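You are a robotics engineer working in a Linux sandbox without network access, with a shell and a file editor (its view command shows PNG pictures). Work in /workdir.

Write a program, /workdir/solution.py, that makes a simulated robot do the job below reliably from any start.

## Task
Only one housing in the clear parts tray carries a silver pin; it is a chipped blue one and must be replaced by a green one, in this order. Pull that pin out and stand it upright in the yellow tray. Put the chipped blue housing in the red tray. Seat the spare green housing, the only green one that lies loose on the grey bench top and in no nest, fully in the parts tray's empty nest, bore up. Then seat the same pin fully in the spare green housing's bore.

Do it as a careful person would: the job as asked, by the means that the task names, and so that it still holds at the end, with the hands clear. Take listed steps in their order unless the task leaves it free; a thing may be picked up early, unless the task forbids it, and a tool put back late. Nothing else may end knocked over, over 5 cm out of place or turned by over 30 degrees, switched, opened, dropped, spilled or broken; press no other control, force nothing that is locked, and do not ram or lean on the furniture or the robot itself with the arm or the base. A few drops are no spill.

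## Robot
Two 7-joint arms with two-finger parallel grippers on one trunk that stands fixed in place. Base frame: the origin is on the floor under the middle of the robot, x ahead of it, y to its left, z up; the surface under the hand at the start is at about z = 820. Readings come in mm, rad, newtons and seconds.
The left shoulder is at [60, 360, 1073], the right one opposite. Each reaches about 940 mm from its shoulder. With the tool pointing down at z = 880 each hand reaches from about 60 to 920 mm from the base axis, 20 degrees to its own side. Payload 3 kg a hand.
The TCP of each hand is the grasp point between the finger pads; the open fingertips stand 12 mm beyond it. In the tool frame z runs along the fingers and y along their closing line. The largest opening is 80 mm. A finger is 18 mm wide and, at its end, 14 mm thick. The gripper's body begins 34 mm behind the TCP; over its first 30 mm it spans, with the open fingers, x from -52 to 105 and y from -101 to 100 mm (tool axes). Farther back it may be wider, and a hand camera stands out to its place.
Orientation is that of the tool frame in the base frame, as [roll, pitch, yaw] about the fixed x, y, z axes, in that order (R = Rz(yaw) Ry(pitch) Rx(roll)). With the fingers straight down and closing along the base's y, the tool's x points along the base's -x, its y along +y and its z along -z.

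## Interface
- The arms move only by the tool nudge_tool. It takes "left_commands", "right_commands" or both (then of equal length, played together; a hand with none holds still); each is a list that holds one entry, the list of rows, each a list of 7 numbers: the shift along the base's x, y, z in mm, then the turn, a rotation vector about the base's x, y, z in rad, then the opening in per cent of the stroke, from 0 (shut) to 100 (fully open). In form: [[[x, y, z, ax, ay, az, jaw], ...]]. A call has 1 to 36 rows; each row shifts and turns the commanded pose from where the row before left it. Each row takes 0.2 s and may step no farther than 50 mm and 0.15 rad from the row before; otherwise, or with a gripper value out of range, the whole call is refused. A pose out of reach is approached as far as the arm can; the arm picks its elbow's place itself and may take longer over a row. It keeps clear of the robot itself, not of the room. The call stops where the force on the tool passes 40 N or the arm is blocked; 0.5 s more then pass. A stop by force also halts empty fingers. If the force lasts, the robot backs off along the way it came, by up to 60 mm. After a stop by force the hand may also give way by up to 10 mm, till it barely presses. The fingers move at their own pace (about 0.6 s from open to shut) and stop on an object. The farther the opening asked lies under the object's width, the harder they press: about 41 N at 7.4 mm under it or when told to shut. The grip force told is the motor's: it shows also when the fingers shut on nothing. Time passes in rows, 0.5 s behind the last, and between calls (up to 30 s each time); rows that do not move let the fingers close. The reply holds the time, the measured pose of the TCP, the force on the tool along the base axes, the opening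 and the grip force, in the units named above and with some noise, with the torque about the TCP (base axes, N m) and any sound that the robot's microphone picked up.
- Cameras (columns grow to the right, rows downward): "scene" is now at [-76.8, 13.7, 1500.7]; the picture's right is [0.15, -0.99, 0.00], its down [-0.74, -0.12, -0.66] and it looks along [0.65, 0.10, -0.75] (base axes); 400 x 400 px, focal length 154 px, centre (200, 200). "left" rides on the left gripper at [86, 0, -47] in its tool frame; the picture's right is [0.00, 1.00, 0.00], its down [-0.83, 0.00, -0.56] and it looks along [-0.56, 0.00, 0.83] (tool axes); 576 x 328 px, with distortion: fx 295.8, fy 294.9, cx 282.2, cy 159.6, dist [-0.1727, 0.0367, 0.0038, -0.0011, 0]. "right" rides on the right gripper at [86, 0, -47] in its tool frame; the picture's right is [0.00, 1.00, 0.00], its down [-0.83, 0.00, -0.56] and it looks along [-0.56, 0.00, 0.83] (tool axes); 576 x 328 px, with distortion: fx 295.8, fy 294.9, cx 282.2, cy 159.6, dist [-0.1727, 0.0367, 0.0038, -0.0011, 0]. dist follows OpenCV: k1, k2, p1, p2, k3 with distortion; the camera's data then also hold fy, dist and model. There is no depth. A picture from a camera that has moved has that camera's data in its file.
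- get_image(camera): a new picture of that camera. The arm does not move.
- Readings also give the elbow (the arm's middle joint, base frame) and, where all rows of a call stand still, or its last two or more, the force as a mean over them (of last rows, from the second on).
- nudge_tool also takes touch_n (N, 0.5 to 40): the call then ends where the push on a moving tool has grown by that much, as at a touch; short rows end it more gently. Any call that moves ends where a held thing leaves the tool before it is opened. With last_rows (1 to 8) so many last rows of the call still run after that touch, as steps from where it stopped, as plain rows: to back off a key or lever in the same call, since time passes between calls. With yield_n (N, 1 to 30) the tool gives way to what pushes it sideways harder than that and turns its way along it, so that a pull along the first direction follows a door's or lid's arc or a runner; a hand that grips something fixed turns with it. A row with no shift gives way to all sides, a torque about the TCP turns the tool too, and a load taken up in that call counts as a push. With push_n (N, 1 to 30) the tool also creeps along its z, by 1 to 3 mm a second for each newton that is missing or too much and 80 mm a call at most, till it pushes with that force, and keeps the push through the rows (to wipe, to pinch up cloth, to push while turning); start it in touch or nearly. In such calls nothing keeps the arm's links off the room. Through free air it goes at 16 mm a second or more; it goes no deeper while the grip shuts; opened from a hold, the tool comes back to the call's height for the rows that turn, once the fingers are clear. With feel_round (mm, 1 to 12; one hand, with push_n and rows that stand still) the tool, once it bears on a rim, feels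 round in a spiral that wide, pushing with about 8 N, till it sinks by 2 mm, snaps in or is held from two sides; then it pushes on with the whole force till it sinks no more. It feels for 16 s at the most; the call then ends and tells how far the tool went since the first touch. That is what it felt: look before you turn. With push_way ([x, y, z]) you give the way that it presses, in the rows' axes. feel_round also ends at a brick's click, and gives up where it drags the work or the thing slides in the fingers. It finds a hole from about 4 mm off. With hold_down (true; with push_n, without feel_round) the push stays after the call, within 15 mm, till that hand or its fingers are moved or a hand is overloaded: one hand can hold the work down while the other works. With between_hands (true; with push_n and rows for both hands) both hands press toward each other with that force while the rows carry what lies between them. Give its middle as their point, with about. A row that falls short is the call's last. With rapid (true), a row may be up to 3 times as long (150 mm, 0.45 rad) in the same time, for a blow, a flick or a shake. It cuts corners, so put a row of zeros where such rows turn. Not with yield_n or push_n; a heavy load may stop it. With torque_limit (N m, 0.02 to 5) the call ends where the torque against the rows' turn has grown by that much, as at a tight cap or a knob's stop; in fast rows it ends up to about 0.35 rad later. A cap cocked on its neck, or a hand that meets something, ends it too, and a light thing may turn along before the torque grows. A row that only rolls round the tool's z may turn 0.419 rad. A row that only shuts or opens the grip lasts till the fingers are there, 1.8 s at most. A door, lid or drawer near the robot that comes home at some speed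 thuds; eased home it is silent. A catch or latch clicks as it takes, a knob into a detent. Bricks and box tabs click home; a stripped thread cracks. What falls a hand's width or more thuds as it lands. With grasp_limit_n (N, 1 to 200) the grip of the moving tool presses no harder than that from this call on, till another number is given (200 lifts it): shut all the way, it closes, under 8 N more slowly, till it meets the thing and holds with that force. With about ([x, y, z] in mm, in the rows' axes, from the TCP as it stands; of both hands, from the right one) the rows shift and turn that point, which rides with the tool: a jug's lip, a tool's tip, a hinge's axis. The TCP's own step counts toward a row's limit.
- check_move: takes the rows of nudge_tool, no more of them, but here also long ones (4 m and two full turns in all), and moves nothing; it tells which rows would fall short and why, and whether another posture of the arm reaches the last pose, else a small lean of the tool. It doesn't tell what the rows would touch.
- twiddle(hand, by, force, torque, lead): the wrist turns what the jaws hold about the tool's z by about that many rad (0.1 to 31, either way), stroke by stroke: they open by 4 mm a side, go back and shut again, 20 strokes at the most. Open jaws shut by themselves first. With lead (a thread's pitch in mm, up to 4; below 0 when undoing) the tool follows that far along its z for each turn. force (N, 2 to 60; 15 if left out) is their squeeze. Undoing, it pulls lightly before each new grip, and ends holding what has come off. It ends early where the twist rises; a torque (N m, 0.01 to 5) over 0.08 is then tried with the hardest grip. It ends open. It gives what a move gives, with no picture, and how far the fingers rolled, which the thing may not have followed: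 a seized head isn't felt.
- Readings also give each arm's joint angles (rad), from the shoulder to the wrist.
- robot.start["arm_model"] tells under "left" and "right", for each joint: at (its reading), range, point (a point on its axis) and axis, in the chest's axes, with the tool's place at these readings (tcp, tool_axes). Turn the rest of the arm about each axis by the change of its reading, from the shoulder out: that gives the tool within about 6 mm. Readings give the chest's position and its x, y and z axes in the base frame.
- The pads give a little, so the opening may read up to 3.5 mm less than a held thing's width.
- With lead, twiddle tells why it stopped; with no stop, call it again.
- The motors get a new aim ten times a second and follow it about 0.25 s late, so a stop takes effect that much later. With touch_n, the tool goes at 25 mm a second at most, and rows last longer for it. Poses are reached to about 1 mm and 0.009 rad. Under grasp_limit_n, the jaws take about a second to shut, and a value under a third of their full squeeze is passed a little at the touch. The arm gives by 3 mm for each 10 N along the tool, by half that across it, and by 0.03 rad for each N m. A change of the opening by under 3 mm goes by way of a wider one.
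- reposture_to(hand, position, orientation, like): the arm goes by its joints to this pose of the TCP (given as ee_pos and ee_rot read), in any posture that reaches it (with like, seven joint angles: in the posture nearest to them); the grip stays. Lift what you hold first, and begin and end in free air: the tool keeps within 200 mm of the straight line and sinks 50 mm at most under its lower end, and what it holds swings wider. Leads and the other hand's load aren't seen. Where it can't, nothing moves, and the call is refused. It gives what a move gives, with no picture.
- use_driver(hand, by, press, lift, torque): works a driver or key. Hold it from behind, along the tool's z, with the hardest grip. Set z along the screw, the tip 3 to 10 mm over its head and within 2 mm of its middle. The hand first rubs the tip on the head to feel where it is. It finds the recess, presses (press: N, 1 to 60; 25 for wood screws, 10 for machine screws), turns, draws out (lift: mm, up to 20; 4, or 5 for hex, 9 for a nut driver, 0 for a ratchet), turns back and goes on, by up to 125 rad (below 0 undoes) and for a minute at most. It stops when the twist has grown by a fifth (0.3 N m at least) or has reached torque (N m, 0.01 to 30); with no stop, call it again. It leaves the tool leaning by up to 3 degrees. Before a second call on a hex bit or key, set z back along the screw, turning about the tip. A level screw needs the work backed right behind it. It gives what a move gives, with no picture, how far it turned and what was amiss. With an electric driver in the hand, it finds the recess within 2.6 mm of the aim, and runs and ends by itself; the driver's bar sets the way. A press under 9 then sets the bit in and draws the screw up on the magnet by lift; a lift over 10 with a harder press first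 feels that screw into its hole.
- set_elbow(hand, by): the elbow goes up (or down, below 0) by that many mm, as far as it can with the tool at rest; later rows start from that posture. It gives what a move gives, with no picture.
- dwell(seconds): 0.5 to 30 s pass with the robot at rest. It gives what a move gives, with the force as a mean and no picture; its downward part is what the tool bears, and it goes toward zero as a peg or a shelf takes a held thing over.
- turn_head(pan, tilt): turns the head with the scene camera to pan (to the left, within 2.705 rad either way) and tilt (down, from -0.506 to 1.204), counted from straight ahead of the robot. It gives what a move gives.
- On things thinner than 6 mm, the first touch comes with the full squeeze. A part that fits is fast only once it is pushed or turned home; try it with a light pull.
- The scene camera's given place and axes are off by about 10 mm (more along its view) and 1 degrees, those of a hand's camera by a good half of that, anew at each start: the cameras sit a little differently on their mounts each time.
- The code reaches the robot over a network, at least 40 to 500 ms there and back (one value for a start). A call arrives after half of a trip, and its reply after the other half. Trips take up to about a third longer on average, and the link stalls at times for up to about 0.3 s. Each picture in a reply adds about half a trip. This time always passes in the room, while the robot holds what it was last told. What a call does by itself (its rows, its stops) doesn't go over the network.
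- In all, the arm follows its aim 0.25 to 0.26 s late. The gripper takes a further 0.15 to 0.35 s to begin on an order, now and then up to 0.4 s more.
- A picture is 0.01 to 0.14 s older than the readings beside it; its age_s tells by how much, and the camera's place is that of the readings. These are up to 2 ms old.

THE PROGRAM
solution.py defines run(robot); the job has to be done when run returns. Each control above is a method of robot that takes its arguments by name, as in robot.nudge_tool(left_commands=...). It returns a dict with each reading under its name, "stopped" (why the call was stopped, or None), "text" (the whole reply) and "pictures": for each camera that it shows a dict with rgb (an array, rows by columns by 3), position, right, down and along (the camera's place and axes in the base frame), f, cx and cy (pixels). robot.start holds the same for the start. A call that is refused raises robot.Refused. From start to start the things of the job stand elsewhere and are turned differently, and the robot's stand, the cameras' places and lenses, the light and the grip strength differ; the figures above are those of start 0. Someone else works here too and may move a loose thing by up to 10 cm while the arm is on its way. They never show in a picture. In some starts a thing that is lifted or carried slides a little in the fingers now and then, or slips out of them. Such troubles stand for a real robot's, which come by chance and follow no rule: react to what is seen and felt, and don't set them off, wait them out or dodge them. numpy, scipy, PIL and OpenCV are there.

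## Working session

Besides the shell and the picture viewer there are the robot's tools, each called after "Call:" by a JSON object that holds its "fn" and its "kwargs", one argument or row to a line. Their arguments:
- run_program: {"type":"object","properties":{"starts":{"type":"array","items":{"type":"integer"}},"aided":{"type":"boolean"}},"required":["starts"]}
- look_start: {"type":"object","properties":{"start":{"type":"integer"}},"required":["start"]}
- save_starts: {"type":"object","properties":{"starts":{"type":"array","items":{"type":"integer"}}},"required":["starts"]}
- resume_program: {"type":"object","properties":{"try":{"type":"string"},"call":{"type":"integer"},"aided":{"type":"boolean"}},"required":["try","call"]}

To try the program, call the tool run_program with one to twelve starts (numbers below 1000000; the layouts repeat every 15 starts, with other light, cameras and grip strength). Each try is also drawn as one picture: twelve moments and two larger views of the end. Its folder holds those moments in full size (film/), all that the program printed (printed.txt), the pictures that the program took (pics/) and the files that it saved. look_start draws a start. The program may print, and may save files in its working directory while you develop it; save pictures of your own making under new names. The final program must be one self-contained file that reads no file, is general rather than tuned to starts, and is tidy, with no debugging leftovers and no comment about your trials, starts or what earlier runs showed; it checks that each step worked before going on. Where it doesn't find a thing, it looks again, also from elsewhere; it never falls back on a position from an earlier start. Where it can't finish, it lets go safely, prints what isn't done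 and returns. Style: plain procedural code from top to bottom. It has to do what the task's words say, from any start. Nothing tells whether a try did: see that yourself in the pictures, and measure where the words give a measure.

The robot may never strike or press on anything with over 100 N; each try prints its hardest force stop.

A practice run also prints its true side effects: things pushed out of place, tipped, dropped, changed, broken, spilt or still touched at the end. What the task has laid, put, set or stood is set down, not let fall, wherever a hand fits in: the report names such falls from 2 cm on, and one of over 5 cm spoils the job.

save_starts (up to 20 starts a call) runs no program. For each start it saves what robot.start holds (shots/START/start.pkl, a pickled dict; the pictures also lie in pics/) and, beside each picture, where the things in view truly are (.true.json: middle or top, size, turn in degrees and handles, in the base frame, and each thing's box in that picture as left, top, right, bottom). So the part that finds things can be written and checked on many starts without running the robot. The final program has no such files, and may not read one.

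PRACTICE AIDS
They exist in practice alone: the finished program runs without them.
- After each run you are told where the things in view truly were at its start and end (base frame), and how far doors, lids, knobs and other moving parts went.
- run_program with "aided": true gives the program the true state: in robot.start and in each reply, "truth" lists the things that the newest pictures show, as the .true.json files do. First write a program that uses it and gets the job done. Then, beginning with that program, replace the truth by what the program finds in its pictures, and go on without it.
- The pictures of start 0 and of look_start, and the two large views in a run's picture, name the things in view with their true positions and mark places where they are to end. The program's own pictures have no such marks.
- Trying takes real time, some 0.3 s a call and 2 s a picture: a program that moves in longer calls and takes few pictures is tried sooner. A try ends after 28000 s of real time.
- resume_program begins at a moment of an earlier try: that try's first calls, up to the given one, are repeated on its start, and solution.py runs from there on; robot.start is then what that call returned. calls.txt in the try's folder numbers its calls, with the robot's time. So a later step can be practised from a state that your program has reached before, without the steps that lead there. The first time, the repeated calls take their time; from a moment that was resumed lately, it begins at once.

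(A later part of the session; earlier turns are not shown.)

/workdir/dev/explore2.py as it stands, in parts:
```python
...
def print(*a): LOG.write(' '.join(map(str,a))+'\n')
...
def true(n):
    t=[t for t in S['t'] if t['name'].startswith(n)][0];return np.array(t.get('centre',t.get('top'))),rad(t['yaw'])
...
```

```bash
cd /workdir; cat dev/src/c_fit.py; cat dev/off.py; cat dev/t7.py
```

```text
# ---------------------------------------------------------------- fitting outlines

def housing_loops(kind):
    top = HEIGHT[kind]
    return [rounded_box(FLANGE_HALF, FLANGE_CORNER, 1.2), rounded_box(FLANGE_HALF, FLANGE_CORNER, FLANGE_TOP),
            circle(BOSS_RADIUS[kind], FLANGE_TOP), circle(BOSS_RADIUS[kind], top - 0.4),
            circle(BORE_RADIUS[0], top - 0.7), circle(BORE_RADIUS[1], 1.2)]


LOOPS = {"green": housing_loops("green"), "blue": housing_loops("blue"),
         "pin": [circle(PIN_RADIUS, 1.0), circle(PIN_RADIUS, PIN_LENGTH - 1.0)],
         "seated pin": [circle(PIN_RADIUS, HEIGHT["blue"] + 2.0), circle(PIN_RADIUS, PIN_LENGTH - 1.0)],
         "nest": [rounded_box(NEST_HALF, 2.0, NEST_RIM)]}


def normals_of(curve, closed=True):
    along = np.roll(curve, -1, 0) - np.roll(curve, 1, 0) if closed else np.gradient(curve, axis=0)
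    return unit(np.c_[along[:, 1], -along[:, 0]])


def covers(loops, spots):
    """Which spots of a flat picture a part covers, given its loops in that picture."""
    covered = in_hull(np.vstack(loops[:2]), spots)
    if len(loops) > 2:
        covered |= in_hull(np.vstack(loops[2:4]), spots)
        covered &= ~(in_hull(loops[4], spots) & in_hull(loops[5], spots))
    return covered


def pad_outline(view, pose):
    """The borders between a black finger pad and the light finger or the background."""
    lines = [np.linspace(a, b, 10) for a, b in (((8.8, 9.3, -3.5), (8.8, 9.3, 7.0)),
                                                ((8.8, 2.5, 9.4), (8.8, 7.0, 9.4)),
                                                ((6.3, 8.1, -6.0), (1.8, 8.1, -6.0)))]
    points = np.vstack(lines)
    normals = np.vstack([normals_of(project(view, apply(pose, line)), False) for line in lines])
    away = project(view, apply(pose, points)) - project(view, apply(pose, np.array([8.8, 3.0, 0.0])))
    return points, normals * np.sign((normals * away).sum(1, keepdims=True))


def outline(view, kind, pose):
    """The points of a part, in its own frame, that should show as edges, and their outward normals."""
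    if kind == "pad":
        return pad_outline(view, pose)
    loops = [flatten(view, apply(pose, loop)) for loop in LOOPS[kind]]
    points, spots = np.vstack(LOOPS[kind]), np.vstack(loops)
    normals = np.vstack([normals_of(loop) for loop in loops])
    if kind == "nest":
        side = np.ones(len(points))
    else:
        close, wide = [covers(loops, spots - gap * normals) * 1.0 - covers(loops, spots + gap * normals)
                       for gap in (0.0006, 0.008)]
        side = close * (close == wide)
    if kind.endswith("pin"):
        seen_from = apply(invert(pose), eye(view)[1])
        side[:len(side) // 2] *= kind == "pin"
        side[(points[:, 2] > PIN_LENGTH - 2) & (seen_from[2] > PIN_LENGTH)] = 1
        off_axis = np.hypot(*seen_from[:2])
        for way in (1, -1) if off_axis > 1.5 * PIN_RADIUS else ():
            flank = outward(np.arctan2(seen_from[1], seen_from[0]) + way * np.arccos(PIN_RADIUS / off_axis))
            line = PIN_RADIUS * flank + np.outer(np.linspace(points[0, 2] + 2, PIN_LENGTH - 4, 14), UP)
            points, side = np.vstack([points, line]), np.r_[side, np.ones(len(line))]
            normals = np.vstack([normals, normals_of(flatten(view, apply(pose, line)), False)])
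    keep = (side != 0) & in_sight(view, apply(pose, points))
    return points[keep], normals[keep] * side[keep, None]


def edge_strength(view, kind, pixels, normals):
    """How strongly the kind's edge shows at the pixels: a colour step, any step, or a white line."""
    if kind == "nest":
        inner, middle, outer = [sample(view[kind], pixels + gap * normals) for gap in (-2, 0, 2)]
        return middle - (inner + outer) / 2
    image = view["rgb"] if kind.endswith("pin") else view[kind]
    step = sample(image, pixels - 0.75 * normals) - sample(image, pixels + 0.75 * normals)
    return np.linalg.norm(step, axis=-1) if kind.endswith("pin") else step


def find_edges(view, kind, pixels, normals, reach):
    """The best edge along each normal within reach (pixels), and a weight for it."""
    offsets = span(reach + 0.5, 0.5)
    strength = edge_strength(view, kind, pixels[:, None] + offsets[:, None] * normals[:, None], normals[:, None])
    inner = strength[:, 1:-1]
    score = inner * (inner >= strength[:, 2:]) * (inner > strength[:, :-2]) * np.exp(-(offsets[1:-1] / reach) ** 2)
    best, each = score.argmax(1) + 1, np.arange(len(pixels))
    a, b, c = strength[each, best - 1], strength[each, best], strength[each, best + 1]
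    shift = offsets[best] + 0.5 * np.clip(0.5 * (a - c) / np.minimum(a - 2 * b + c, -1e-6), -1, 1)
    inside = ((pixels > 3) & (pixels < np.array(view["rgb"].shape[1::-1]) - 4)).all(1)
    return pixels + shift[:, None] * normals, inside * (score.max(1) > 2.5) * np.sqrt(np.clip(b / 16, 0, 1))


def shift_scores(view, kind, pose, shifts):
    """How well the part's outline meets edges after each of the shifts, from 0 to 1."""
    points, normals = outline(view, kind, pose)
    if len(points) < 10:
        return np.zeros(len(shifts))
    strength = edge_strength(view, kind, project(view, apply(pose, points) + shifts[:, None]), normals)
    return (np.maximum(strength, 0) / (np.abs(strength) + 12)).mean(1)


def fit(views, parts, guess, spread, reaches=(4.0, 2.5, 1.5)):
    """Adjust numbers till the outlines of parts(view, numbers), a list of (kind, pose), meet the edges.

    Returns the numbers and the share of the outlines that lies on an edge.
    """
    numbers = guess = np.array(guess, float)

    def misses(trial):
        placed = [parts(view, trial) for view in views]
        return np.concatenate([((project(views[v], apply(placed[v][k][1], points)) - edges) * normals).sum(1)
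                               for v, k, points, normals, edges, _ in marks])

    for reach in reaches:
        marks = []
        for v, view in enumerate(views):
            for k, (kind, pose) in enumerate(parts(view, numbers)):
                points, normals = outline(view, kind, pose)
                if len(points):
                    found = find_edges(view, kind, project(view, apply(pose, points)), normals, reach)
                    marks.append((v, k, points, normals, *found))
        if not marks:
            return numbers, 0.0
        weights = np.concatenate([mark[-1] for mark in marks])
        numbers = least_squares(lambda trial: np.r_[misses(trial) * weights, 0.3 * (trial - guess) / spread],
                                numbers, loss="cauchy", f_scale=reach / 4, x_scale=spread, max_nfev=12).x
    return numbers, float(np.sum(weights * (np.abs(misses(numbers)) < 0.9)) / max(len(weights), 30))


def fit_pose(views, kind, pose, spread, held=False):
    """Refine a pose, given in the tool's frame if held; spread is how far it may shift and turn."""
    pivot = UP * HEIGHT.get(kind, 0.0) / 2

    def moved(numbers):
        rot = turn(numbers[3:]) @ pose[0]
        return rot, apply(pose, pivot) + numbers[:3] - rot @ pivot

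    def parts(view, numbers):
        return [(kind, compose(view["tool"], moved(numbers)) if held else moved(numbers))]

    numbers, quality = fit(views, parts, np.zeros(6), np.array(spread, float))
    return moved(numbers), quality


def fit_standing(views, kind, place, reach, yaws=(0.0,), rise=0.01, tilt=1e-4):
    """The pose and quality of an upright part within reach of the place, starting from the best of the yaws."""
    shifts = grid(span(reach, 1.0), span(reach, 1.0), [0.0])
    scores = np.array([sum(shift_scores(view, kind, (turn(UP * yaw), place), shifts) for view in views)
                       for yaw in yaws])
    y, s = np.unravel_index(scores.argmax(), scores.shape)
    return fit_pose(views, kind, (turn(UP * yaws[y]), place + shifts[s]), [5, 5, rise, tilt, tilt, 0.2])


def pads(view):
    half = view["opening"] / 2
    return [("pad", compose(view["tool"], (np.diag([1.0, side, 1.0]), np.array([0.0, side * half, 0.0]))))
            for side in (1, -1)]


def calibrate(views, housings=()):
    """Fit the mount that the views share to the fingers and to green housings that stand on one level.

    Returns that level and the quality of the fit.
    """
    mount = views[0]["mount"]
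    if not housings:
        mount[:] = 0
        shifts = grid(*[span(15.0, 1.0)] * 3)
        scores = sum(shift_scores(view, *pad, -shifts @ view["axes"].T) for view in views for pad in pads(view))
        mount[:3] = shifts[scores.argmax()]

    def parts(view, numbers):
        mount[:] = numbers[:6]
        standing = [("green", (turn(UP * yaw), np.array([x, y, numbers[6]])))
                    for x, y, yaw in numbers[7:].reshape(-1, 3)]
        return pads(view) + standing

    guess = np.r_[mount, BENCH_Z + NEST_ABOVE_BENCH, [n for rot, pos in housings for n in (*pos[:2], yaw_of(rot))]]
    numbers, quality = fit(views, parts, guess, np.r_[MOUNT_SPREAD, 5.0, [5.0, 5.0, 0.2] * len(housings)])
    mount[:] = numbers[:6]
    return numbers[6], quality
import glob,pickle,time,os,sys
import numpy as np
np.set_printoptions(precision=2,suppress=True,linewidth=190)
for _f in sorted(glob.glob('/workdir/dev/src/*.py')): exec(open(_f).read())
def load_old(d,n,m):
    r=pickle.load(open(glob.glob(f'/workdir/runs/{d}/p??_{n}.pkl')[0],'rb'));h=list(r['pictures'])[0]
    v=make_view(r['pictures'][h],m,r['last'][h+'_gripper_width']);v['raw']=r['pictures'][h]['rgb'];v['truth']=r.get('truth');return v
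def tru(v,n):
    t=[t for t in v['truth'] if t['name'].startswith(n)][0]
    c=np.array(t.get('centre',t.get('top')),float)
    if 'foot_top_z' in t:c[2]=t['foot_top_z'][0]
    return c,np.radians(t['yaw']),t.get('tilt')
def draw(v,parts,k=3,box=None):
    im=cv2.resize(v['raw'],None,fx=k,fy=k,interpolation=cv2.INTER_CUBIC);P=[]
    for kind,pose in parts:
        pts,_=outline(v,kind,pose)
        if len(pts)==0:continue
        uv=project(v,apply(pose,pts));P.append(uv)
        for p in uv:cv2.circle(im,tuple(np.round(p*k+(k-1)/2).astype(int)),1,(255,0,0),-1)
    if box:
        c=np.vstack(P).mean(0) if P else np.array([288,164.]);x=int(np.clip(c[0]-box/2,0,576-box))*k;y=int(np.clip(c[1]-box/2,0,328-box))*k;im=im[y:y+box*k,x:x+box*k]
    return im
def show(ims,cols,f='/tmp/a.png'):
    ims=list(ims);ims+=[np.zeros_like(ims[0])]*(-len(ims)%cols)
    cv2.imwrite(f,np.vstack([np.hstack(ims[i:i+cols]) for i in range(0,len(ims),cols)])[...,::-1])
from off import *
M=pickle.load(open('m2.pkl','rb'));out={}
for d in M:
    m=np.zeros(6);V=[load_old(d,n,m) for n in ['c3','n1','n2']]
    t=time.time();_,q=calibrate(V[:1]);t1=time.time()-t;m1=m.copy()
    N=tru(V[0],'middle')[0]
    sp=colour_spots(V[1],'green',at_height(N,897),200)
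    H=[fit_standing(V[1:2],'green',at_height(s,887),12,np.radians(np.arange(0,180,15))) for s in sp]
    z,q2=calibrate(V,[h for h,q in H if q>.5]);out[d]=m.copy()
    print(d,'ring',M[d][:3],M[d][3:6]*1e3,'\n   fing',m1[:3],m1[3:]*1e3,'%.2f %.1fs'%(q,t1),'\n   both',m[:3],m[3:]*1e3,'z %.1f q %.2f %.1fs'%(z,q2,time.time()-t),np.array([q for h,q in H]))
    for kind in('blue','seated pin','nest'):
        p,q=fit_standing(V[1:],kind,at_height(N,z),6,[np.pi/2],rise=3);print('      ',kind,p[1]-at_height(N,z),'%.1f q %.2f'%(np.degrees(yaw_of(p[0])),q),end='')
    print()
pickle.dump(out,open('m3.pkl','wb'))
```

```bash
cd /workdir; cat dev/base.py; cat dev/explore2.py; cat dev/mont.py
```

```text
import numpy as np, cv2, pickle
from scipy.spatial.transform import Rotation as Rot
np.set_printoptions(precision=2,suppress=True,linewidth=170)
S={'n':0,'cmd':{},'jaw':{'left':100,'right':100}}
rad=np.radians
def tool(psi,th):
    u=np.array([np.cos(psi),np.sin(psi),0]);z=np.array([0,0,1.])
    Z=np.sin(th)*u-np.cos(th)*z;X=np.cos(th)*u+np.sin(th)*z
    return np.column_stack([X,np.cross(Z,X),Z])
def pose(h):
    r=S['r'];return np.array(r[h+'_ee_pos']),Rot.from_euler('xyz',r[h+'_ee_rot']).as_matrix()
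def init(robot):
    S['r']=robot.start;S['t']=robot.start.get('truth')
    for h in('left','right'):
        S['cmd'][h]=(pose(h)[0],np.pi if h=='left' else -np.pi,0.)
def send(robot,h,rows,tag='',**kw):
    rows=[[float(x) for x in r] for r in rows]
    r=robot.nudge_tool(**{h+'_commands':[rows]},**kw);S['r']=r
    p,psi,th=S['cmd'][h];p1,R1=pose(h)
    print('%.1f'%r['clock'],tag,h[0],np.round(p,1),'err',np.round(p1-p,1),np.round(1000*Rot.from_matrix(R1@tool(psi,th).T).as_rotvec()),r['stopped'],'q',np.array(r[h+'_joint angles']),'F',r[h+'_contact_force'],'w',r[h+'_gripper_width'],r[h+'_grasp_force'],[l for l in r['text'].split('\n') if not l.startswith(('left','right','chest','head','clock'))])
    return r
def go(robot,h,p,psi=None,th=None,jaw=None,step=40,tail=0,**kw):
    p0,a0,t0=S['cmd'][h];p=np.array(p,float)
    psi=a0 if psi is None else psi;th=t0 if th is None else th
    if jaw is not None:S['jaw'][h]=jaw
    n=int(max(1,np.ceil(np.linalg.norm(p-p0)/step),np.ceil(np.hypot(psi-a0,th-t0)/.14)))
    Rs=[tool(a0+(psi-a0)*k/n,t0+(th-t0)*k/n) for k in range(n+1)]
    rows=[[*((p-p0)/n),*Rot.from_matrix(Rs[k+1]@Rs[k].T).as_rotvec(),S['jaw'][h]] for k in range(n)]+[[0]*6+[S['jaw'][h]]]*tail
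    S['cmd'][h]=(p,psi,th)
    r=send(robot,h,rows,'go',**kw)
    if r['stopped']: S['cmd'][h]=(pose(h)[0],psi,th)
    return r
def grip(robot,h,jaw,**kw):
    S['jaw'][h]=jaw
    return send(robot,h,[[0]*6+[jaw]]*3,'grip',**kw)
def snap(robot,cam,name):
    r=robot.get_image(camera=cam);r=dict(r,last={k:v for k,v in S['r'].items() if k not in ('pictures','truth','arm_model')})
    S['t']=r.get('truth');S['n']+=1
    pickle.dump(dict(r),open('p%02d_%s.pkl'%(S['n'],name),'wb'))
    if S['t']:
        p,R=pose(cam if cam!='scene' else 'left')
        print('   snap',S['n'],name,'tcp',p,[(t['name'][:5],t['centre'],t['yaw'],t['tilt']) for t in S['t'] if t['name'][:5] in('short','chipp','spare')])
    return r
def true(n):
    t=[t for t in S['t'] if t['name'].startswith(n)][0];return np.array(t.get('centre',t.get('top'))),rad(t['yaw'])
import numpy as np, cv2, pickle
from scipy.spatial.transform import Rotation as Rot
np.set_printoptions(precision=2,suppress=True,linewidth=170)
LOG=open('log.txt','w',buffering=1)
def print(*a): LOG.write(' '.join(map(str,a))+'\n')
S={'n':0,'cmd':{},'jaw':{'left':100,'right':100}}
rad=np.radians
def tool(psi,th):
    u=np.array([np.cos(psi),np.sin(psi),0]);z=np.array([0,0,1.])
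    Z=np.sin(th)*u-np.cos(th)*z;X=np.cos(th)*u+np.sin(th)*z
    return np.column_stack([X,np.cross(Z,X),Z])
def pose(h):
    r=S['r'];return np.array(r[h+'_ee_pos']),Rot.from_euler('xyz',r[h+'_ee_rot']).as_matrix()
def init(robot):
    S['r']=robot.start;S['t']=robot.start.get('truth')
    for h in('left','right'):
        S['cmd'][h]=(pose(h)[0],np.pi if h=='left' else -np.pi,0.)
def send(robot,h,rows,tag='',**kw):
    rows=[[float(x) for x in r] for r in rows]
    r=robot.nudge_tool(**{h+'_commands':[rows]},**kw);S['r']=r
    p,psi,th=S['cmd'][h];p1,R1=pose(h)
    print('%.1f'%r['clock'],tag,h[0],np.round(p,1),'err',np.round(p1-p,1),np.round(1000*Rot.from_matrix(R1@tool(psi,th).T).as_rotvec()),(r['stopped'] or '')[:70],'q',np.array(r[h+'_joint angles']),'F',r[h+'_contact_force'],'w',r[h+'_gripper_width'],r[h+'_grasp_force'],[l for l in r['text'].split('\n') if not l.startswith(('left','right','chest','head','clock','stopped'))])
    return r
def go(robot,h,p,psi=None,th=None,jaw=None,step=40,tail=0,**kw):
    p0,a0,t0=S['cmd'][h];p=np.array(p,float)
    psi=a0 if psi is None else psi;th=t0 if th is None else th
    if jaw is not None:S['jaw'][h]=jaw
    n=int(max(1,np.ceil(np.linalg.norm(p-p0)/step),np.ceil(np.hypot(psi-a0,th-t0)/.14)))
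    Rs=[tool(a0+(psi-a0)*k/n,t0+(th-t0)*k/n) for k in range(n+1)]
    rows=[[*((p-p0)/n),*Rot.from_matrix(Rs[k+1]@Rs[k].T).as_rotvec(),S['jaw'][h]] for k in range(n)]+[[0]*6+[S['jaw'][h]]]*tail
    S['cmd'][h]=(p,psi,th)
    r=send(robot,h,rows,'go',**kw)
    if r['stopped']: S['cmd'][h]=(pose(h)[0],psi,th)
    return r
def grip(robot,h,jaw,**kw):
    S['jaw'][h]=jaw
    return send(robot,h,[[0]*6+[jaw]]*3,'grip',**kw)
def snap(robot,cam,name):
    r=robot.get_image(camera=cam);r=dict(r,last={k:v for k,v in S['r'].items() if k not in ('pictures','truth','arm_model')})
    S['t']=r.get('truth');S['n']+=1
    pickle.dump(dict(r),open('p%02d_%s.pkl'%(S['n'],name),'wb'))
    if S['t']:
        p,R=pose(cam if cam!='scene' else 'left')
        print('   snap',S['n'],name,'tcp',p,[(t['name'][:5],t['centre'],t['yaw'],t['tilt']) for t in S['t'] if t['name'][:5] in('short','chipp','spare')])
    return r
def true(n):
    t=[t for t in S['t'] if t['name'].startswith(n)][0];return np.array(t.get('centre',t.get('top'))),rad(t['yaw'])
def near(a,b,per=np.pi): return b+(a-b+per/2)%per-per/2
def run(robot):
    init(robot);T=rad(28);Z=np.array([0,0,1.])
    N,nyaw=true('middle')
    h,o,sg=('left','right',1) if N[1]>0 else ('right','left',-1)
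    sh=np.array([60,360*sg,1073.])
    def radial(p): return np.arctan2(p[1]-sh[1],p[0]-sh[0])
    def out(psi): return np.array([np.cos(psi),np.sin(psi),0])
    go(robot,o,[400,-480*sg,1150])
    A=radial(N)
    M=np.array([740,N[1]-110*sg,890])
    def view(psi,th,d,name):
        R=tool(psi,th);C=M-d*(R@[-.56,0,.83]);go(robot,h,C-R@[86,0,-47],psi,th,tail=2);snap(robot,h,name)
    go(robot,h,[560,N[1]-60*sg,1120],A+sg*rad(90),rad(20))
    view(A+sg*rad(90),rad(34),270,'c0')
    view(A+sg*rad(45),rad(15),270,'c1')
    view(A+sg*rad(20),rad(55),270,'c2')
    view(A-sg*rad(10),rad(30),300,'c3')
    go(robot,h,N+Z*110-out(A)*35,A,T,tail=2);snap(robot,h,'n1')
    P=true('short')[0]
    go(robot,h,[P[0],P[1],965],jaw=65,tail=2);snap(robot,h,'n2')
    go(robot,h,[P[0],P[1],965],tail=2)
    go(robot,h,[P[0]+1,P[1],965],tail=2)
    go(robot,h,[P[0],P[1],929],step=15,tail=1);snap(robot,h,'pin_pre')
    grip(robot,h,0);snap(robot,h,'pin_held')
    go(robot,h,[P[0],P[1],975],step=10);snap(robot,h,'pin_up')
    Y,yy=true('hold');B=radial(Y)+sg*rad(50)
    go(robot,h,[700,Y[1]-20*sg,975],A+sg*rad(20));snap(robot,h,'pin_mid')
    go(robot,h,[Y[0],Y[1],930],B,tail=1);snap(robot,h,'pin_over')
    Y,yy=true('hold')
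    go(robot,h,[Y[0],Y[1],875],step=20);snap(robot,h,'pin_low')
    go(robot,h,[Y[0],Y[1],858],step=3,touch_n=4);snap(robot,h,'pin_down')
    grip(robot,h,60);snap(robot,h,'pin_free')
    go(robot,h,[Y[0],Y[1],905],step=20,tail=1);snap(robot,h,'pin_stand')
    go(robot,h,[700,Y[1]-20*sg,975],A+sg*rad(20))
    go(robot,h,N+Z*100-out(A)*35,A,T,jaw=100,tail=2);snap(robot,h,'b1')
    P=true('chip')[0]
    go(robot,h,[P[0],P[1],945],jaw=75,tail=2);snap(robot,h,'b2')
    go(robot,h,[P[0],P[1],909],step=15,tail=1);snap(robot,h,'b_pre')
    grip(robot,h,0);snap(robot,h,'b_held')
    go(robot,h,[P[0],P[1],955],step=10);snap(robot,h,'b_up')
    Y,yy=true('reject');B=radial(Y) if sg>0 else rad(-40)
    go(robot,h,[700,Y[1],955],B);snap(robot,h,'b_mid')
    go(robot,h,[Y[0],Y[1],915],B,tail=1);snap(robot,h,'b_over')
    Y,yy=true('reject')
    go(robot,h,[Y[0],Y[1],857],step=20)
    go(robot,h,[Y[0],Y[1],840],step=3,touch_n=4);snap(robot,h,'b_down')
    grip(robot,h,70)
    go(robot,h,[Y[0],Y[1],960],step=30,tail=1);snap(robot,h,'b_lies')
    go(robot,h,N+Z*100-out(A)*35,A,T,jaw=100,tail=2);snap(robot,h,'e1')
    go(robot,h,N+Z*58,A,T,tail=2);snap(robot,h,'e2')
    go(robot,h,[600,N[1]-50*sg,1000])
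    P,yaw=true('spare');B=near(A+yaw-nyaw,radial(P)+sg*rad(90))
    go(robot,h,[P[0],P[1],960]-out(B)*30,B,tail=2);snap(robot,h,'g1')
    P,yaw=true('spare');B=near(A+yaw-nyaw,B)
    go(robot,h,[P[0],P[1],880],B,jaw=75,tail=2);snap(robot,h,'g2')
    P,yaw=true('spare');B=near(A+yaw-nyaw,B)
    go(robot,h,[P[0],P[1],880],B)
    go(robot,h,[P[0],P[1],841],step=15,tail=1);snap(robot,h,'g_pre')
    grip(robot,h,0);snap(robot,h,'g_held')
    go(robot,h,[P[0],P[1],860],step=10);snap(robot,h,'g_up')
    go(robot,h,[P[0],P[1],940],step=30)
    go(robot,h,[650,N[1]-50*sg,960],A);snap(robot,h,'g_mid')
    go(robot,h,N+Z*63,tail=2);snap(robot,h,'g_over')
    P,yaw=true('spare');c=S['cmd'][h][0];d=(N-P)*[1,1,0]
    go(robot,h,c+d-Z*25,A+near(nyaw-yaw,0),step=15,tail=2);snap(robot,h,'g_low')
    go(robot,h,c+d-Z*48,step=3,touch_n=6);snap(robot,h,'g_down')
    grip(robot,h,70)
    go(robot,h,N+Z*63,step=20,tail=1);snap(robot,h,'g_in')
    go(robot,h,N+Z*100-out(A)*35,jaw=100,tail=2);snap(robot,h,'g_in2')
    P,_=true('short');B=radial(P)+sg*rad(50)
    go(robot,h,[700,P[1]-20*sg,975],A+sg*rad(20))
    go(robot,h,[P[0],P[1],940]-out(B)*35,B,tail=2);snap(robot,h,'q1')
    P,_=true('short')
    go(robot,h,[P[0],P[1],900],jaw=65,tail=2);snap(robot,h,'q2')
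    P,_=true('short')
    go(robot,h,[P[0],P[1],864],step=15,tail=1)
    grip(robot,h,0);snap(robot,h,'q_held')
    go(robot,h,[P[0],P[1],930],step=20);snap(robot,h,'q_up')
    go(robot,h,[700,P[1]-20*sg,975],A+sg*rad(20))
    go(robot,h,N+Z*85,A,tail=2);snap(robot,h,'q_over')
    P,_=true('short');G,_=true('spare');c=S['cmd'][h][0];d=(G-P)*[1,1,0]
    go(robot,h,c+d-Z*17,step=15,tail=2);snap(robot,h,'q_low')
    go(robot,h,c+d-Z*50,step=3,touch_n=6);snap(robot,h,'q_down')
    if true('short')[0][2]>913:
        send(robot,h,[[0]*7]*3,'feel',push_n=10,feel_round=4,push_way=[0,0,-1]);S['cmd'][h]=(pose(h)[0],A,T);snap(robot,h,'q_felt')
    grip(robot,h,60)
    go(robot,h,N+Z*85,step=20,tail=1);snap(robot,h,'q_in')
    go(robot,h,N+Z*110-out(A)*35,jaw=100,tail=2);snap(robot,h,'q_in2')
import sys,pickle,cv2,numpy as np
def load(f):
    if f.endswith('.pkl'):
        d=pickle.load(open(f,'rb'));return list(d['pictures'].values())[0]['rgb'][...,::-1]
    return cv2.imread(f)
cols=int(sys.argv[1]);sc=float(sys.argv[2]);fs=sys.argv[3:]
ims=[cv2.resize(load(f),None,fx=sc,fy=sc,interpolation=cv2.INTER_CUBIC if sc>1 else cv2.INTER_AREA) for f in fs]
H=max(i.shape[0] for i in ims);W=max(i.shape[1] for i in ims)
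rows=(len(ims)+cols-1)//cols;M=np.zeros((rows*H,cols*W,3),np.uint8)
for k,i in enumerate(ims):
    i=i.copy();cv2.putText(i,'/'.join(fs[k].split('/')[-3:]).replace('/pics','').replace('runs/',''),(3,14),0,.45,(0,255,255),1)
    M[k//cols*H:k//cols*H+i.shape[0],k%cols*W:k%cols*W+i.shape[1]]=i
cv2.imwrite('/tmp/a.png',M)
```

```bash
cd /workdir; ls runs/005_start11 runs/005_start11/* | head -100; cat runs/005_start11/log.txt | cut -c1-260 | tail -50; python3 -c "
import json,glob
for f in glob.glob('shots/0/**/*.true.json',recursive=True)[:1]+glob.glob('start0/**/*scene*.json',recursive=True): print(f); print(open(f).read()[:3000])
"
```

```text
runs/005_start11/calls.txt
runs/005_start11/film.png
runs/005_start11/log.txt
runs/005_start11/p01_c0.pkl
runs/005_start11/p02_c1.pkl
runs/005_start11/p03_c2.pkl
runs/005_start11/p04_c3.pkl
runs/005_start11/p05_n1.pkl
runs/005_start11/p06_n2.pkl
runs/005_start11/p07_pin_pre.pkl
runs/005_start11/p08_pin_held.pkl
runs/005_start11/p09_pin_up.pkl
runs/005_start11/p10_pin_mid.pkl
runs/005_start11/p11_pin_over.pkl
runs/005_start11/p12_pin_low.pkl
runs/005_start11/p13_pin_down.pkl
runs/005_start11/p14_pin_free.pkl
runs/005_start11/p15_pin_stand.pkl
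runs/005_start11/p16_b1.pkl
runs/005_start11/p17_b2.pkl
runs/005_start11/p18_b_pre.pkl
runs/005_start11/p19_b_held.pkl
runs/005_start11/p20_b_up.pkl
runs/005_start11/p21_b_mid.pkl
runs/005_start11/p22_b_over.pkl
runs/005_start11/p23_b_down.pkl
runs/005_start11/p24_b_lies.pkl
runs/005_start11/p25_e1.pkl
runs/005_start11/p26_e2.pkl
runs/005_start11/p27_g1.pkl
runs/005_start11/p28_g2.pkl
runs/005_start11/p29_g_pre.pkl
runs/005_start11/p30_g_held.pkl
runs/005_start11/p31_g_up.pkl
runs/005_start11/p32_g_mid.pkl
runs/005_start11/p33_g_over.pkl
runs/005_start11/p34_g_low.pkl
runs/005_start11/p35_g_down.pkl
runs/005_start11/p36_g_in.pkl
runs/005_start11/p37_g_in2.pkl
runs/005_start11/p38_q1.pkl
runs/005_start11/p39_q2.pkl
runs/005_start11/p40_q_held.pkl
runs/005_start11/p41_q_up.pkl
runs/005_start11/p42_q_over.pkl
runs/005_start11/p43_q_low.pkl
runs/005_start11/p44_q_down.pkl
runs/005_start11/p45_q_in.pkl
runs/005_start11/p46_q_in2.pkl
runs/005_start11/printed.txt
runs/005_start11/solution.py

runs/005_start11:
calls.txt
film
film.png
log.txt
p01_c0.pkl
p02_c1.pkl
p03_c2.pkl
p04_c3.pkl
p05_n1.pkl
p06_n2.pkl
p07_pin_pre.pkl
p08_pin_held.pkl
p09_pin_up.pkl
p10_pin_mid.pkl
p11_pin_over.pkl
p12_pin_low.pkl
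p13_pin_down.pkl
p14_pin_free.pkl
p15_pin_stand.pkl
p16_b1.pkl
p17_b2.pkl
p18_b_pre.pkl
p19_b_held.pkl
p20_b_up.pkl
p21_b_mid.pkl
p22_b_over.pkl
p23_b_down.pkl
p24_b_lies.pkl
p25_e1.pkl
p26_e2.pkl
p27_g1.pkl
p28_g2.pkl
p29_g_pre.pkl
p30_g_held.pkl
p31_g_up.pkl
p32_g_mid.pkl
p33_g_over.pkl
p34_g_low.pkl
p35_g_down.pkl
p36_g_in.pkl
p37_g_in2.pkl
p38_q1.pkl
p39_q2.pkl
p40_q_held.pkl
p41_q_up.pkl
p42_q_over.pkl
p43_q_low.pkl
60.2 go l [871. 179. 945.] err [-1.7  1.2 -1.8] [-1.  2. -6.]  q [-0.1   0.88  0.43  1.3  -0.53  0.56 -2.87] F [-0.7, 1.2, -0.7] w 80.0 0.0 []
   snap 26 e2 tcp [869.3 180.2 943.2] [('short', [591.0, 200.0, 848.0], -45.0, 0), ('chipp', [590.0, -85.0, 835.0], -117.0, 0), ('spare', [339.0, -149.0, 830.0], 53.0, 0)]
62.6 go l [ 600.  129. 1000.] err [0.9 4.1 0.5] [-1.  0. -4.]  q [-0.16  0.08  0.53  2.36 -0.42  0.25 -2.63] F [-0.3, 0.1, -0.2] w 80.0 0.0 []
65.6 go l [ 319.5 -126.2  960. ] err [-1.2  1.3  1. ] [ 6.  1. -2.]  q [ 0.19  0.09  0.82  2.46 -0.76  0.18 -2.3 ] F [-0.1, 0.1, -0.9] w 80.0 0.0 []
   snap 27 g1 tcp [ 318.3 -124.9  961. ] [('short', [591.0, 200.0, 848.0], -45.0, 0), ('chipp', [590.0, -85.0, 835.0], -117.0, 0), ('spare', [339.0, -149.0, 830.0], 53.0, 0)]
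67.3 go l [ 339. -149.  880.] err [-0.4  1.8  0.7] [ 5.  3. -3.]  q [ 0.42  0.4   0.54  2.26 -1.37  0.21 -1.82] F [-0.1, 0.8, -0.5] w 59.8 0.0 []
   snap 28 g2 tcp [ 338.6 -147.2  880.7] [('short', [591.0, 200.0, 848.0], -45.0, 0), ('chipp', [590.0, -85.0, 835.0], -117.0, 0), ('spare', [339.0, -149.0, 830.0], 53.0, 0)]
68.2 go l [ 339. -149.  880.] err [-0.4  1.9  0.8] [ 5.  3. -3.]  q [ 0.42  0.4   0.54  2.26 -1.37  0.21 -1.82] F [-0.1, -0.5, -0.8] w 59.8 0.1 []
69.6 go l [ 339. -149.  841.] err [-0.4  1.4 -0.6] [ 5.  3. -3.]  q [ 0.48  0.5   0.47  2.19 -1.59  0.21 -1.63] F [0.1, 0.4, 0.1] w 59.8 0.0 []
   snap 29 g_pre tcp [ 338.6 -147.6  840.4] [('short', [591.0, 200.0, 848.0], -45.0, 0), ('chipp', [590.0, -85.0, 835.0], -117.0, 0), ('spare', [339.0, -149.0, 830.0], 53.0, 0)]
71.3 grip l [ 339. -149.  841.] err [-0.4  1.5 -0.4] [ 5.  3. -3.]  q [ 0.48  0.5   0.47  2.19 -1.59  0.21 -1.63] F [0.1, 0.1, 0.0] w 39.3 44.4 []
   snap 30 g_held tcp [ 338.6 -147.5  840.6] [('short', [591.0, 200.0, 848.0], -45.0, 0), ('chipp', [590.0, -85.0, 835.0], -117.0, 0), ('spare', [339.0, -149.0, 830.0], 53.0, 0)]
72.4 go l [ 339. -149.  860.] err [ 0.9  1.3 -0.8] [ 4.  2. -2.]  q [ 0.46  0.46  0.49  2.22 -1.49  0.21 -1.72] F [0.7, -0.9, 0.8] w 39.3 44.1 []
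   snap 31 g_up tcp [ 339.9 -147.7  859.2] [('short', [591.0, 200.0, 848.0], -45.0, 0), ('chipp', [590.0, -85.0, 835.0], -117.0, 0), ('spare', [341.0, -149.0, 849.0], 53.0, 0)]
73.7 go l [ 339. -149.  940.] err [-1.2 -0.3 -0.7] [ 6.  3. -4.]  q [ 0.29  0.26  0.7   2.33 -1.    0.24 -2.13] F [-0.3, -0.1, -0.1] w 39.3 44.3 []
76.5 go l [650. 129. 960.] err [ 1.5 -1.2  1.5] [-2.  7. -0.]  q [-0.18  0.31  0.52  2.17 -0.71  0.27 -2.44] F [-1.4, 0.5, -1.2] w 39.3 44.2 []
   snap 32 g_mid tcp [651.5 127.8 961.5] [('short', [591.0, 200.0, 848.0], -45.0, 0), ('chipp', [590.0, -85.0, 835.0], -117.0, 0), ('spare', [654.0, 128.0, 951.0], 90.0, 0)]
78.8 go l [871. 179. 950.] err [-0.8  1.7 -0.2] [ 2.  5. -2.]  q [-0.15  0.9   0.52  1.29 -0.62  0.6  -2.83] F [-0.3, -0.7, 1.1] w 39.0 43.1 []
   snap 33 g_over tcp [870.2 180.7 949.8] [('short', [591.0, 200.0, 848.0], -45.0, 0), ('chipp', [590.0, -85.0, 835.0], -117.0, 0), ('spare', [872.0, 180.0, 932.0], 90.0, 2)]
80.3 go l [870. 178. 925.] err [-0.9  1.9 -1.5] [-0.  6. -3.]  q [-0.14  0.93  0.5   1.29 -0.64  0.56 -2.81] F [-0.2, 0.4, 0.2] w 39.0 43.3 []
   snap 34 g_low tcp [869.1 179.9 923.5] [('short', [591.0, 200.0, 848.0], -45.0, 0), ('chipp', [590.0, -85.0, 835.0], -117.0, 0), ('spare', [871.0, 179.0, 906.0], 90.0, 2)]
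82.2 go l [870. 178. 902.] err [ 0.2  1.  13.1] [-0.  6. -1.] stopped in row 6 (left hand): the force on the tool changed by as much q [-0.13  0.95  0.49  1.28 -0.64  0.55 -2.81] F [0.8, -0.2, 0.0] w 39.0 43.5 []
   snap 35 g_down tcp [870.2 179.  915.1] [('short', [591.0, 200.0, 848.0], -45.0, 0), ('chipp', [590.0, -85.0, 835.0], -117.0, 0), ('spare', [872.0, 179.0, 897.0], 90.0, 1)]
83.9 grip l [870.2 179.  915.1] err [ 0.   0.1 -0.1] [-0.  6. -3.]  q [-0.13  0.95  0.49  1.28 -0.64  0.55 -2.81] F [0.4, -0.5, 0.2] w 56.0 0.1 []
85.1 go l [871. 179. 950.] err [-0.8  0.1  0.4] [-0.  6. -3.]  q [-0.15  0.9   0.52  1.28 -0.62  0.6  -2.83] F [0.2, -0.3, 0.4] w 56.0 0.0 []
   snap 36 g_in tcp [870.2 179.1 950.4] [('short', [591.0, 200.0, 848.0], -45.0, 0), ('chipp', [590.0, -85.0, 835.0], -117.0, 0), ('spare', [872.0, 179.0, 897.0], 90.0, 0)]
86.6 go l [836.8 186.6 987. ] err [-1.3  1.6  0.3] [-0.  6. -3.]  q [-0.23  0.73  0.56  1.49 -0.6   0.57 -2.81] F [0.6, -0.4, 1.1] w 79.9 0.1 []
   snap 37 g_in2 tcp [835.5 188.2 987.3] [('short', [591.0, 200.0, 848.0], -45.0, 0), ('chipp', [590.0, -85.0, 835.0], -117.0, 0), ('spare', [872.0, 179.0, 897.0], 90.0, 0)]
88.2 go l [700. 180. 975.] err [-2.3 -0.4  2.4] [-5.  3. -8.]  q [-0.12  0.33  0.4   2.04 -0.75  0.43 -2.15] F [-0.7, -1.0, 0.2] w 79.9 0.1 []
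90.0 go l [561.7 180.8 940. ] err [-0.9  0.6 -1.5] [-2.  3. -6.]  q [ 0.04  0.09  0.34  2.39 -0.9   0.55 -1.43] F [-0.7, -0.3, -1.2] w 79.9 0.1 []
   snap 38 q1 tcp [560.8 181.4 938.5] [('short', [591.0, 200.0, 848.0], -45.0, 0), ('chipp', [590.0, -85.0, 835.0], -117.0, 0), ('spare', [872.0, 179.0, 897.0], 90.0, 0)]
91.5 go l [591. 200. 900.] err [-0.6 -0.1 -0.9] [-2.  3. -6.]  q [ 0.03  0.24  0.28  2.31 -1.05  0.5  -1.35] F [-0.3, 0.9, 0.2] w 52.0 0.1 []
   snap 39 q2 tcp [590.4 199.9 899.1] [('short', [591.0, 200.0, 848.0], -45.0, 0), ('chipp', [590.0, -85.0, 835.0], -117.0, 0), ('spare', [872.0, 179.0, 897.0], 90.0, 0)]
93.0 go l [591. 200. 864.] err [ 0.3 -0.3 -0.1] [-2.  3. -6.]  q [ 0.06  0.33  0.25  2.28 -1.17  0.48 -1.24] F [0.5, -0.1, -0.1] w 52.0 0.0 []
94.8 grip l [591. 200. 864.] err [ 0.3 -0.2 -0.1] [-2.  3. -6.]  q [ 0.06  0.33  0.25  2.28 -1.17  0.48 -1.24] F [0.3, 0.2, 0.2] w 24.1 43.9 []
   snap 40 q_held tcp [591.3 199.8 863.9] [('short', [591.0, 200.0, 848.0], -45.0, 0), ('chipp', [590.0, -85.0, 835.0], -117.0, 0), ('spare', [872.0, 179.0, 897.0], 90.0, 0)]
96.3 go l [591. 200. 930.] err [-0.6  1.1 -0.8] [-1.  4. -5.]  q [ 0.02  0.17  0.31  2.33 -0.94  0.53 -1.45] F [-0.5, 0.2, -0.9] w 24.1 43.7 []
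   snap 41 q_up tcp [590.4 201.1 929.2] [('short', [590.0, 201.0, 914.0], -45.0, 0), ('chipp', [590.0, -85.0, 835.0], -117.0, 0), ('spare', [872.0, 179.0, 897.0], 90.0, 0)]
97.8 go l [700. 180. 975.] err [-1.3  0.2 -1.3] [-4.  3. -5.]  q [-0.11  0.34  0.39  2.04 -0.76  0.43 -2.14] F [-1.0, -1.2, -1.3] w 24.1 44.1 []
99.8 go l [871. 179. 972.] err [ 0.6  0.9 -1.8] [-0.  5. -2.]  q [-0.16  0.88  0.54  1.27 -0.61  0.64 -2.84] F [0.2, -0.4, 0.1] w 24.1 44.4 []
   snap 42 q_over tcp [871.6 179.9 970.2] [('short', [871.0, 180.0, 954.0], -91.0, 0), ('chipp', [590.0, -85.0, 835.0], -117.0, 0), ('spare', [872.0, 179.0, 897.0], 90.0, 0)]
101.3 go l [872. 178. 955.] err [-0.5  0.7 -0.4] [-0.  5. -2.]  q [-0.15  0.9   0.53  1.27 -0.62  0.61 -2.83] F [0.9, -0.8, -0.4] w 24.1 44.0 []
   snap 43 q_low tcp [871.5 178.7 954.6] [('short', [871.0, 179.0, 939.0], -91.0, 0), ('chipp', [590.0, -85.0, 835.0], -117.0, 0), ('spare', [872.0, 179.0, 897.0], 90.0, 0)]
104.5 go l [872. 178. 922.] err [-0.4  0.3  4.9] [-1.  4. -3.] stopped in row 11 (left hand): the force on the tool changed by as muc q [-0.14  0.94  0.51  1.27 -0.64  0.57 -2.81] F [0.6, -0.3, 0.2] w 24.1 44.1 []
   snap 44 q_down tcp [871.6 178.3 926.9] [('short', [872.0, 178.0, 911.0], -91.0, 0), ('chipp', [590.0, -85.0, 835.0], -117.0, 0), ('spare', [871.0, 178.0, 897.0], 90.0, 0)]
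106.2 grip l [871.6 178.3 926.9] err [0.  0.1 0. ] [-0.  6. -3.]  q [-0.14  0.94  0.51  1.27 -0.64  0.57 -2.81] F [0.2, -0.1, -0.1] w 48.2 0.2 []
107.5 go l [871. 179. 972.] err [-1.4  0.3 -0.7] [-0.  6. -3.]  q [-0.16  0.88  0.54  1.28 -0.61  0.64 -2.84] F [-0.2, 0.2, 0.3] w 48.2 0.0 []
   snap 45 q_in tcp [869.6 179.3 971.3] [('short', [871.0, 178.0, 911.0], -91.0, 0), ('chipp', [590.0, -85.0, 835.0], -117.0, 0), ('spare', [871.0, 178.0, 897.0], 90.0, 0)]
109.0 go l [836.8 186.6 997. ] err [-0.6 -0.4 -0.9] [-1.  4. -3.]  q [-0.23  0.73  0.57  1.48 -0.6   0.59 -2.81] F [-0.3, 0.1, -0.1] w 79.9 0.1 []
   snap 46 q_in2 tcp [836.2 186.2 996.1] [('short', [871.0, 178.0, 911.0], -91.0, 0), ('chipp', [590.0, -85.0, 835.0], -117.0, 0), ('spare', [871.0, 178.0, 897.0], 90.0, 0)]
shots/0/pics/000_scene.true.json
{"time_s": 0.0, "things": [{"name": "short aluminium pin", "centre": [871.0, 129.0, 911.0], "size": [25.0, 25.0, 48.0], "yaw": -90.0, "tilt": 0, "foot_top_z": [887.0, 935.0]}, {"name": "hold tray", "top": [453.0, 167.0, 823.0], "size": [103.0, 168.0], "yaw": -88.0}, {"name": "chipped bearing housing", "centre": [871.0, 129.0, 898.0], "size": [58.0, 48.0, 23.0], "yaw": -90.0, "tilt": 0, "foot_top_z": [887.0, 910.0], "box": [199, 148, 208, 154]}, {"name": "reject tray", "centre": [590.0, -135.0, 837.0], "size": [125.0, 190.0, 35.0], "yaw": -90.0, "tilt": 0, "foot_top_z": [820.0, 855.0], "box": [230, 176, 254, 204]}, {"name": "spare bearing housing", "centre": [277.0, 145.0, 830.0], "size": [58.0, 48.0, 20.0], "yaw": -66.0, "tilt": 0, "foot_top_z": [820.0, 840.0], "box": [176, 225, 189, 236]}, {"name": "middle left green nest", "top": [871.0, 129.0, 887.0], "size": [62.0, 52.0], "yaw": -90.0}, {"name": "bore", "top": [277.0, 145.0, 820.0], "size": [27.0, 27.0], "yaw": -46.0},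 {"name": "inspect button", "centre": [555.0, 262.0, 880.0], "handles": [[555.0, 262.0, 884.0]], "moves": "slides", "axis": [0.0, 0.0, -1.0], "now": -0.0, "shut_open": [0.0, 4.0]}, {"name": "recipe dial", "centre": [555.0, 317.0, 880.0], "handles": [[555.0, 317.0, 885.0]], "moves": "turns", "axis": [0.0, 0.0, -1.0], "pivot": [555.0, 317.0, 872.0], "now": -45.0, "shut_open": [-45.0, 45.0]}, {"name": "beacon switch", "centre": [555.0, 372.0, 880.0], "handles": [[555.0, 372.0, 885.0]], "moves": "turns", "axis": [0.0, 0.0, -1.0], "pivot": [555.0, 372.0, 872.0], "now": 90.0, "shut_open": [0.0, 90.0]}, {"name": "bearing housing", "centre": [772.0, -136.0, 898.0], "size": [58.0, 48.0, 23.0], "yaw": -91.0, "tilt": 0, "foot_top_z": [887.0, 910.0], "box": [238, 159, 247, 167]}, {"name": "camera switch", "centre": [555.0, 425.0, 880.0], "handles": [[555.0, 425.0, 885.0]], "moves": "turns", "axis": [0.0, 0.0, -1.0], "pivot": [555.0, 425.0, 872.0], "now": 90.0, "shut_open": [0.0, 90.0]}, {"name": "bearing housing", "centre": [772.0, -218.0, 898.0], "size": [58.0, 48.0, 23.0], "yaw": -90.0, "tilt": 0, "foot_top_z": [887.0, 910.0], "box": [251, 161, 261, 168]}, {"name": "aluminium pin", "centre": [637.0, -249.0, 853.0], "size": [25.0, 25.0, 57.0], "yaw": -90.0, "tilt": 0, "foot_top_z": [825.0, 882.0], "box": [258, 179, 265, 187]}, {"name": "aluminium pin", "centre": [533.0, -249.0, 853.0], "size": [25.0, 25.0, 57.0], "yaw": -90.0, "tilt": 0, "foot_top_z": [825.0, 882.0], "box": [260, 192, 267, 200]}, {"name": "bearing housing", "centre": [772.0, -31.0, 897.0], "size": [58.0, 48.0, 20.0], "yaw": -90.0, "tilt": 0, "foot_top_z": [887.0, 907.0], "box": [221, 158, 231, 165]}]}
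start0/pics/000_scene.json
{"position": [-76.8, 13.7, 1500.7], "right": [0.1549, -0.9879, 0.0], "down": [-0.7412, -0.1162, -0.6611], "along": [0.6531, 0.1024, -0.7503], "f": 154.4, "cx": 200.0, "cy": 200.0, "age_s": 0.033}
```

View /workdir/start0/pics/000_scene.png

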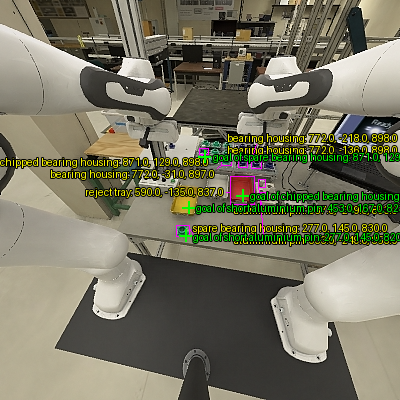

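```bash
cd /workdir/dev; R=../runs/005_start11; python3 mont.py 3 1 $R/p03_c2.pkl $R/p04_c3.pkl $R/p05_n1.pkl $R/p06_n2.pkl $R/p09_pin_up.pkl $R/p11_pin_over.pkl $R/p15_pin_stand.pkl $R/p17_b2.pkl $R/p22_b_over.pkl $R/p26_e2.pkl $R/p27_g1.pkl $R/p33_g_over.pkl $R/p34_g_low.pkl $R/p38_q1.pkl $R/p43_q_low.pkl; ls ../runs/006_start9 ../runs/006_start9/*
```

```text
../runs/006_start9/calls.txt
../runs/006_start9/film.png
../runs/006_start9/log.txt
../runs/006_start9/p01_park.pkl
../runs/006_start9/printed.txt
../runs/006_start9/solution.py

../runs/006_start9:
calls.txt
film
film.png
log.txt
p01_park.pkl
pics
printed.txt
solution.py

../runs/006_start9/film:
00_0s.png
01_9s.png
02_14s.png
03_24s.png
04_35s.png
05_40s.png
06_50s.png
07_55s.png
08_65s.png
09_76s.png
10_81s.png
11_89s.png

../runs/006_start9/pics:
000_left.json
000_left.png
000_right.json
000_right.png
000_scene.json
000_scene.png
005_scene.json
005_scene.png
477_left.json
477_left.png
479_left.json
479_left.png
481_left.json
481_left.png
484_left.json
484_left.png
```

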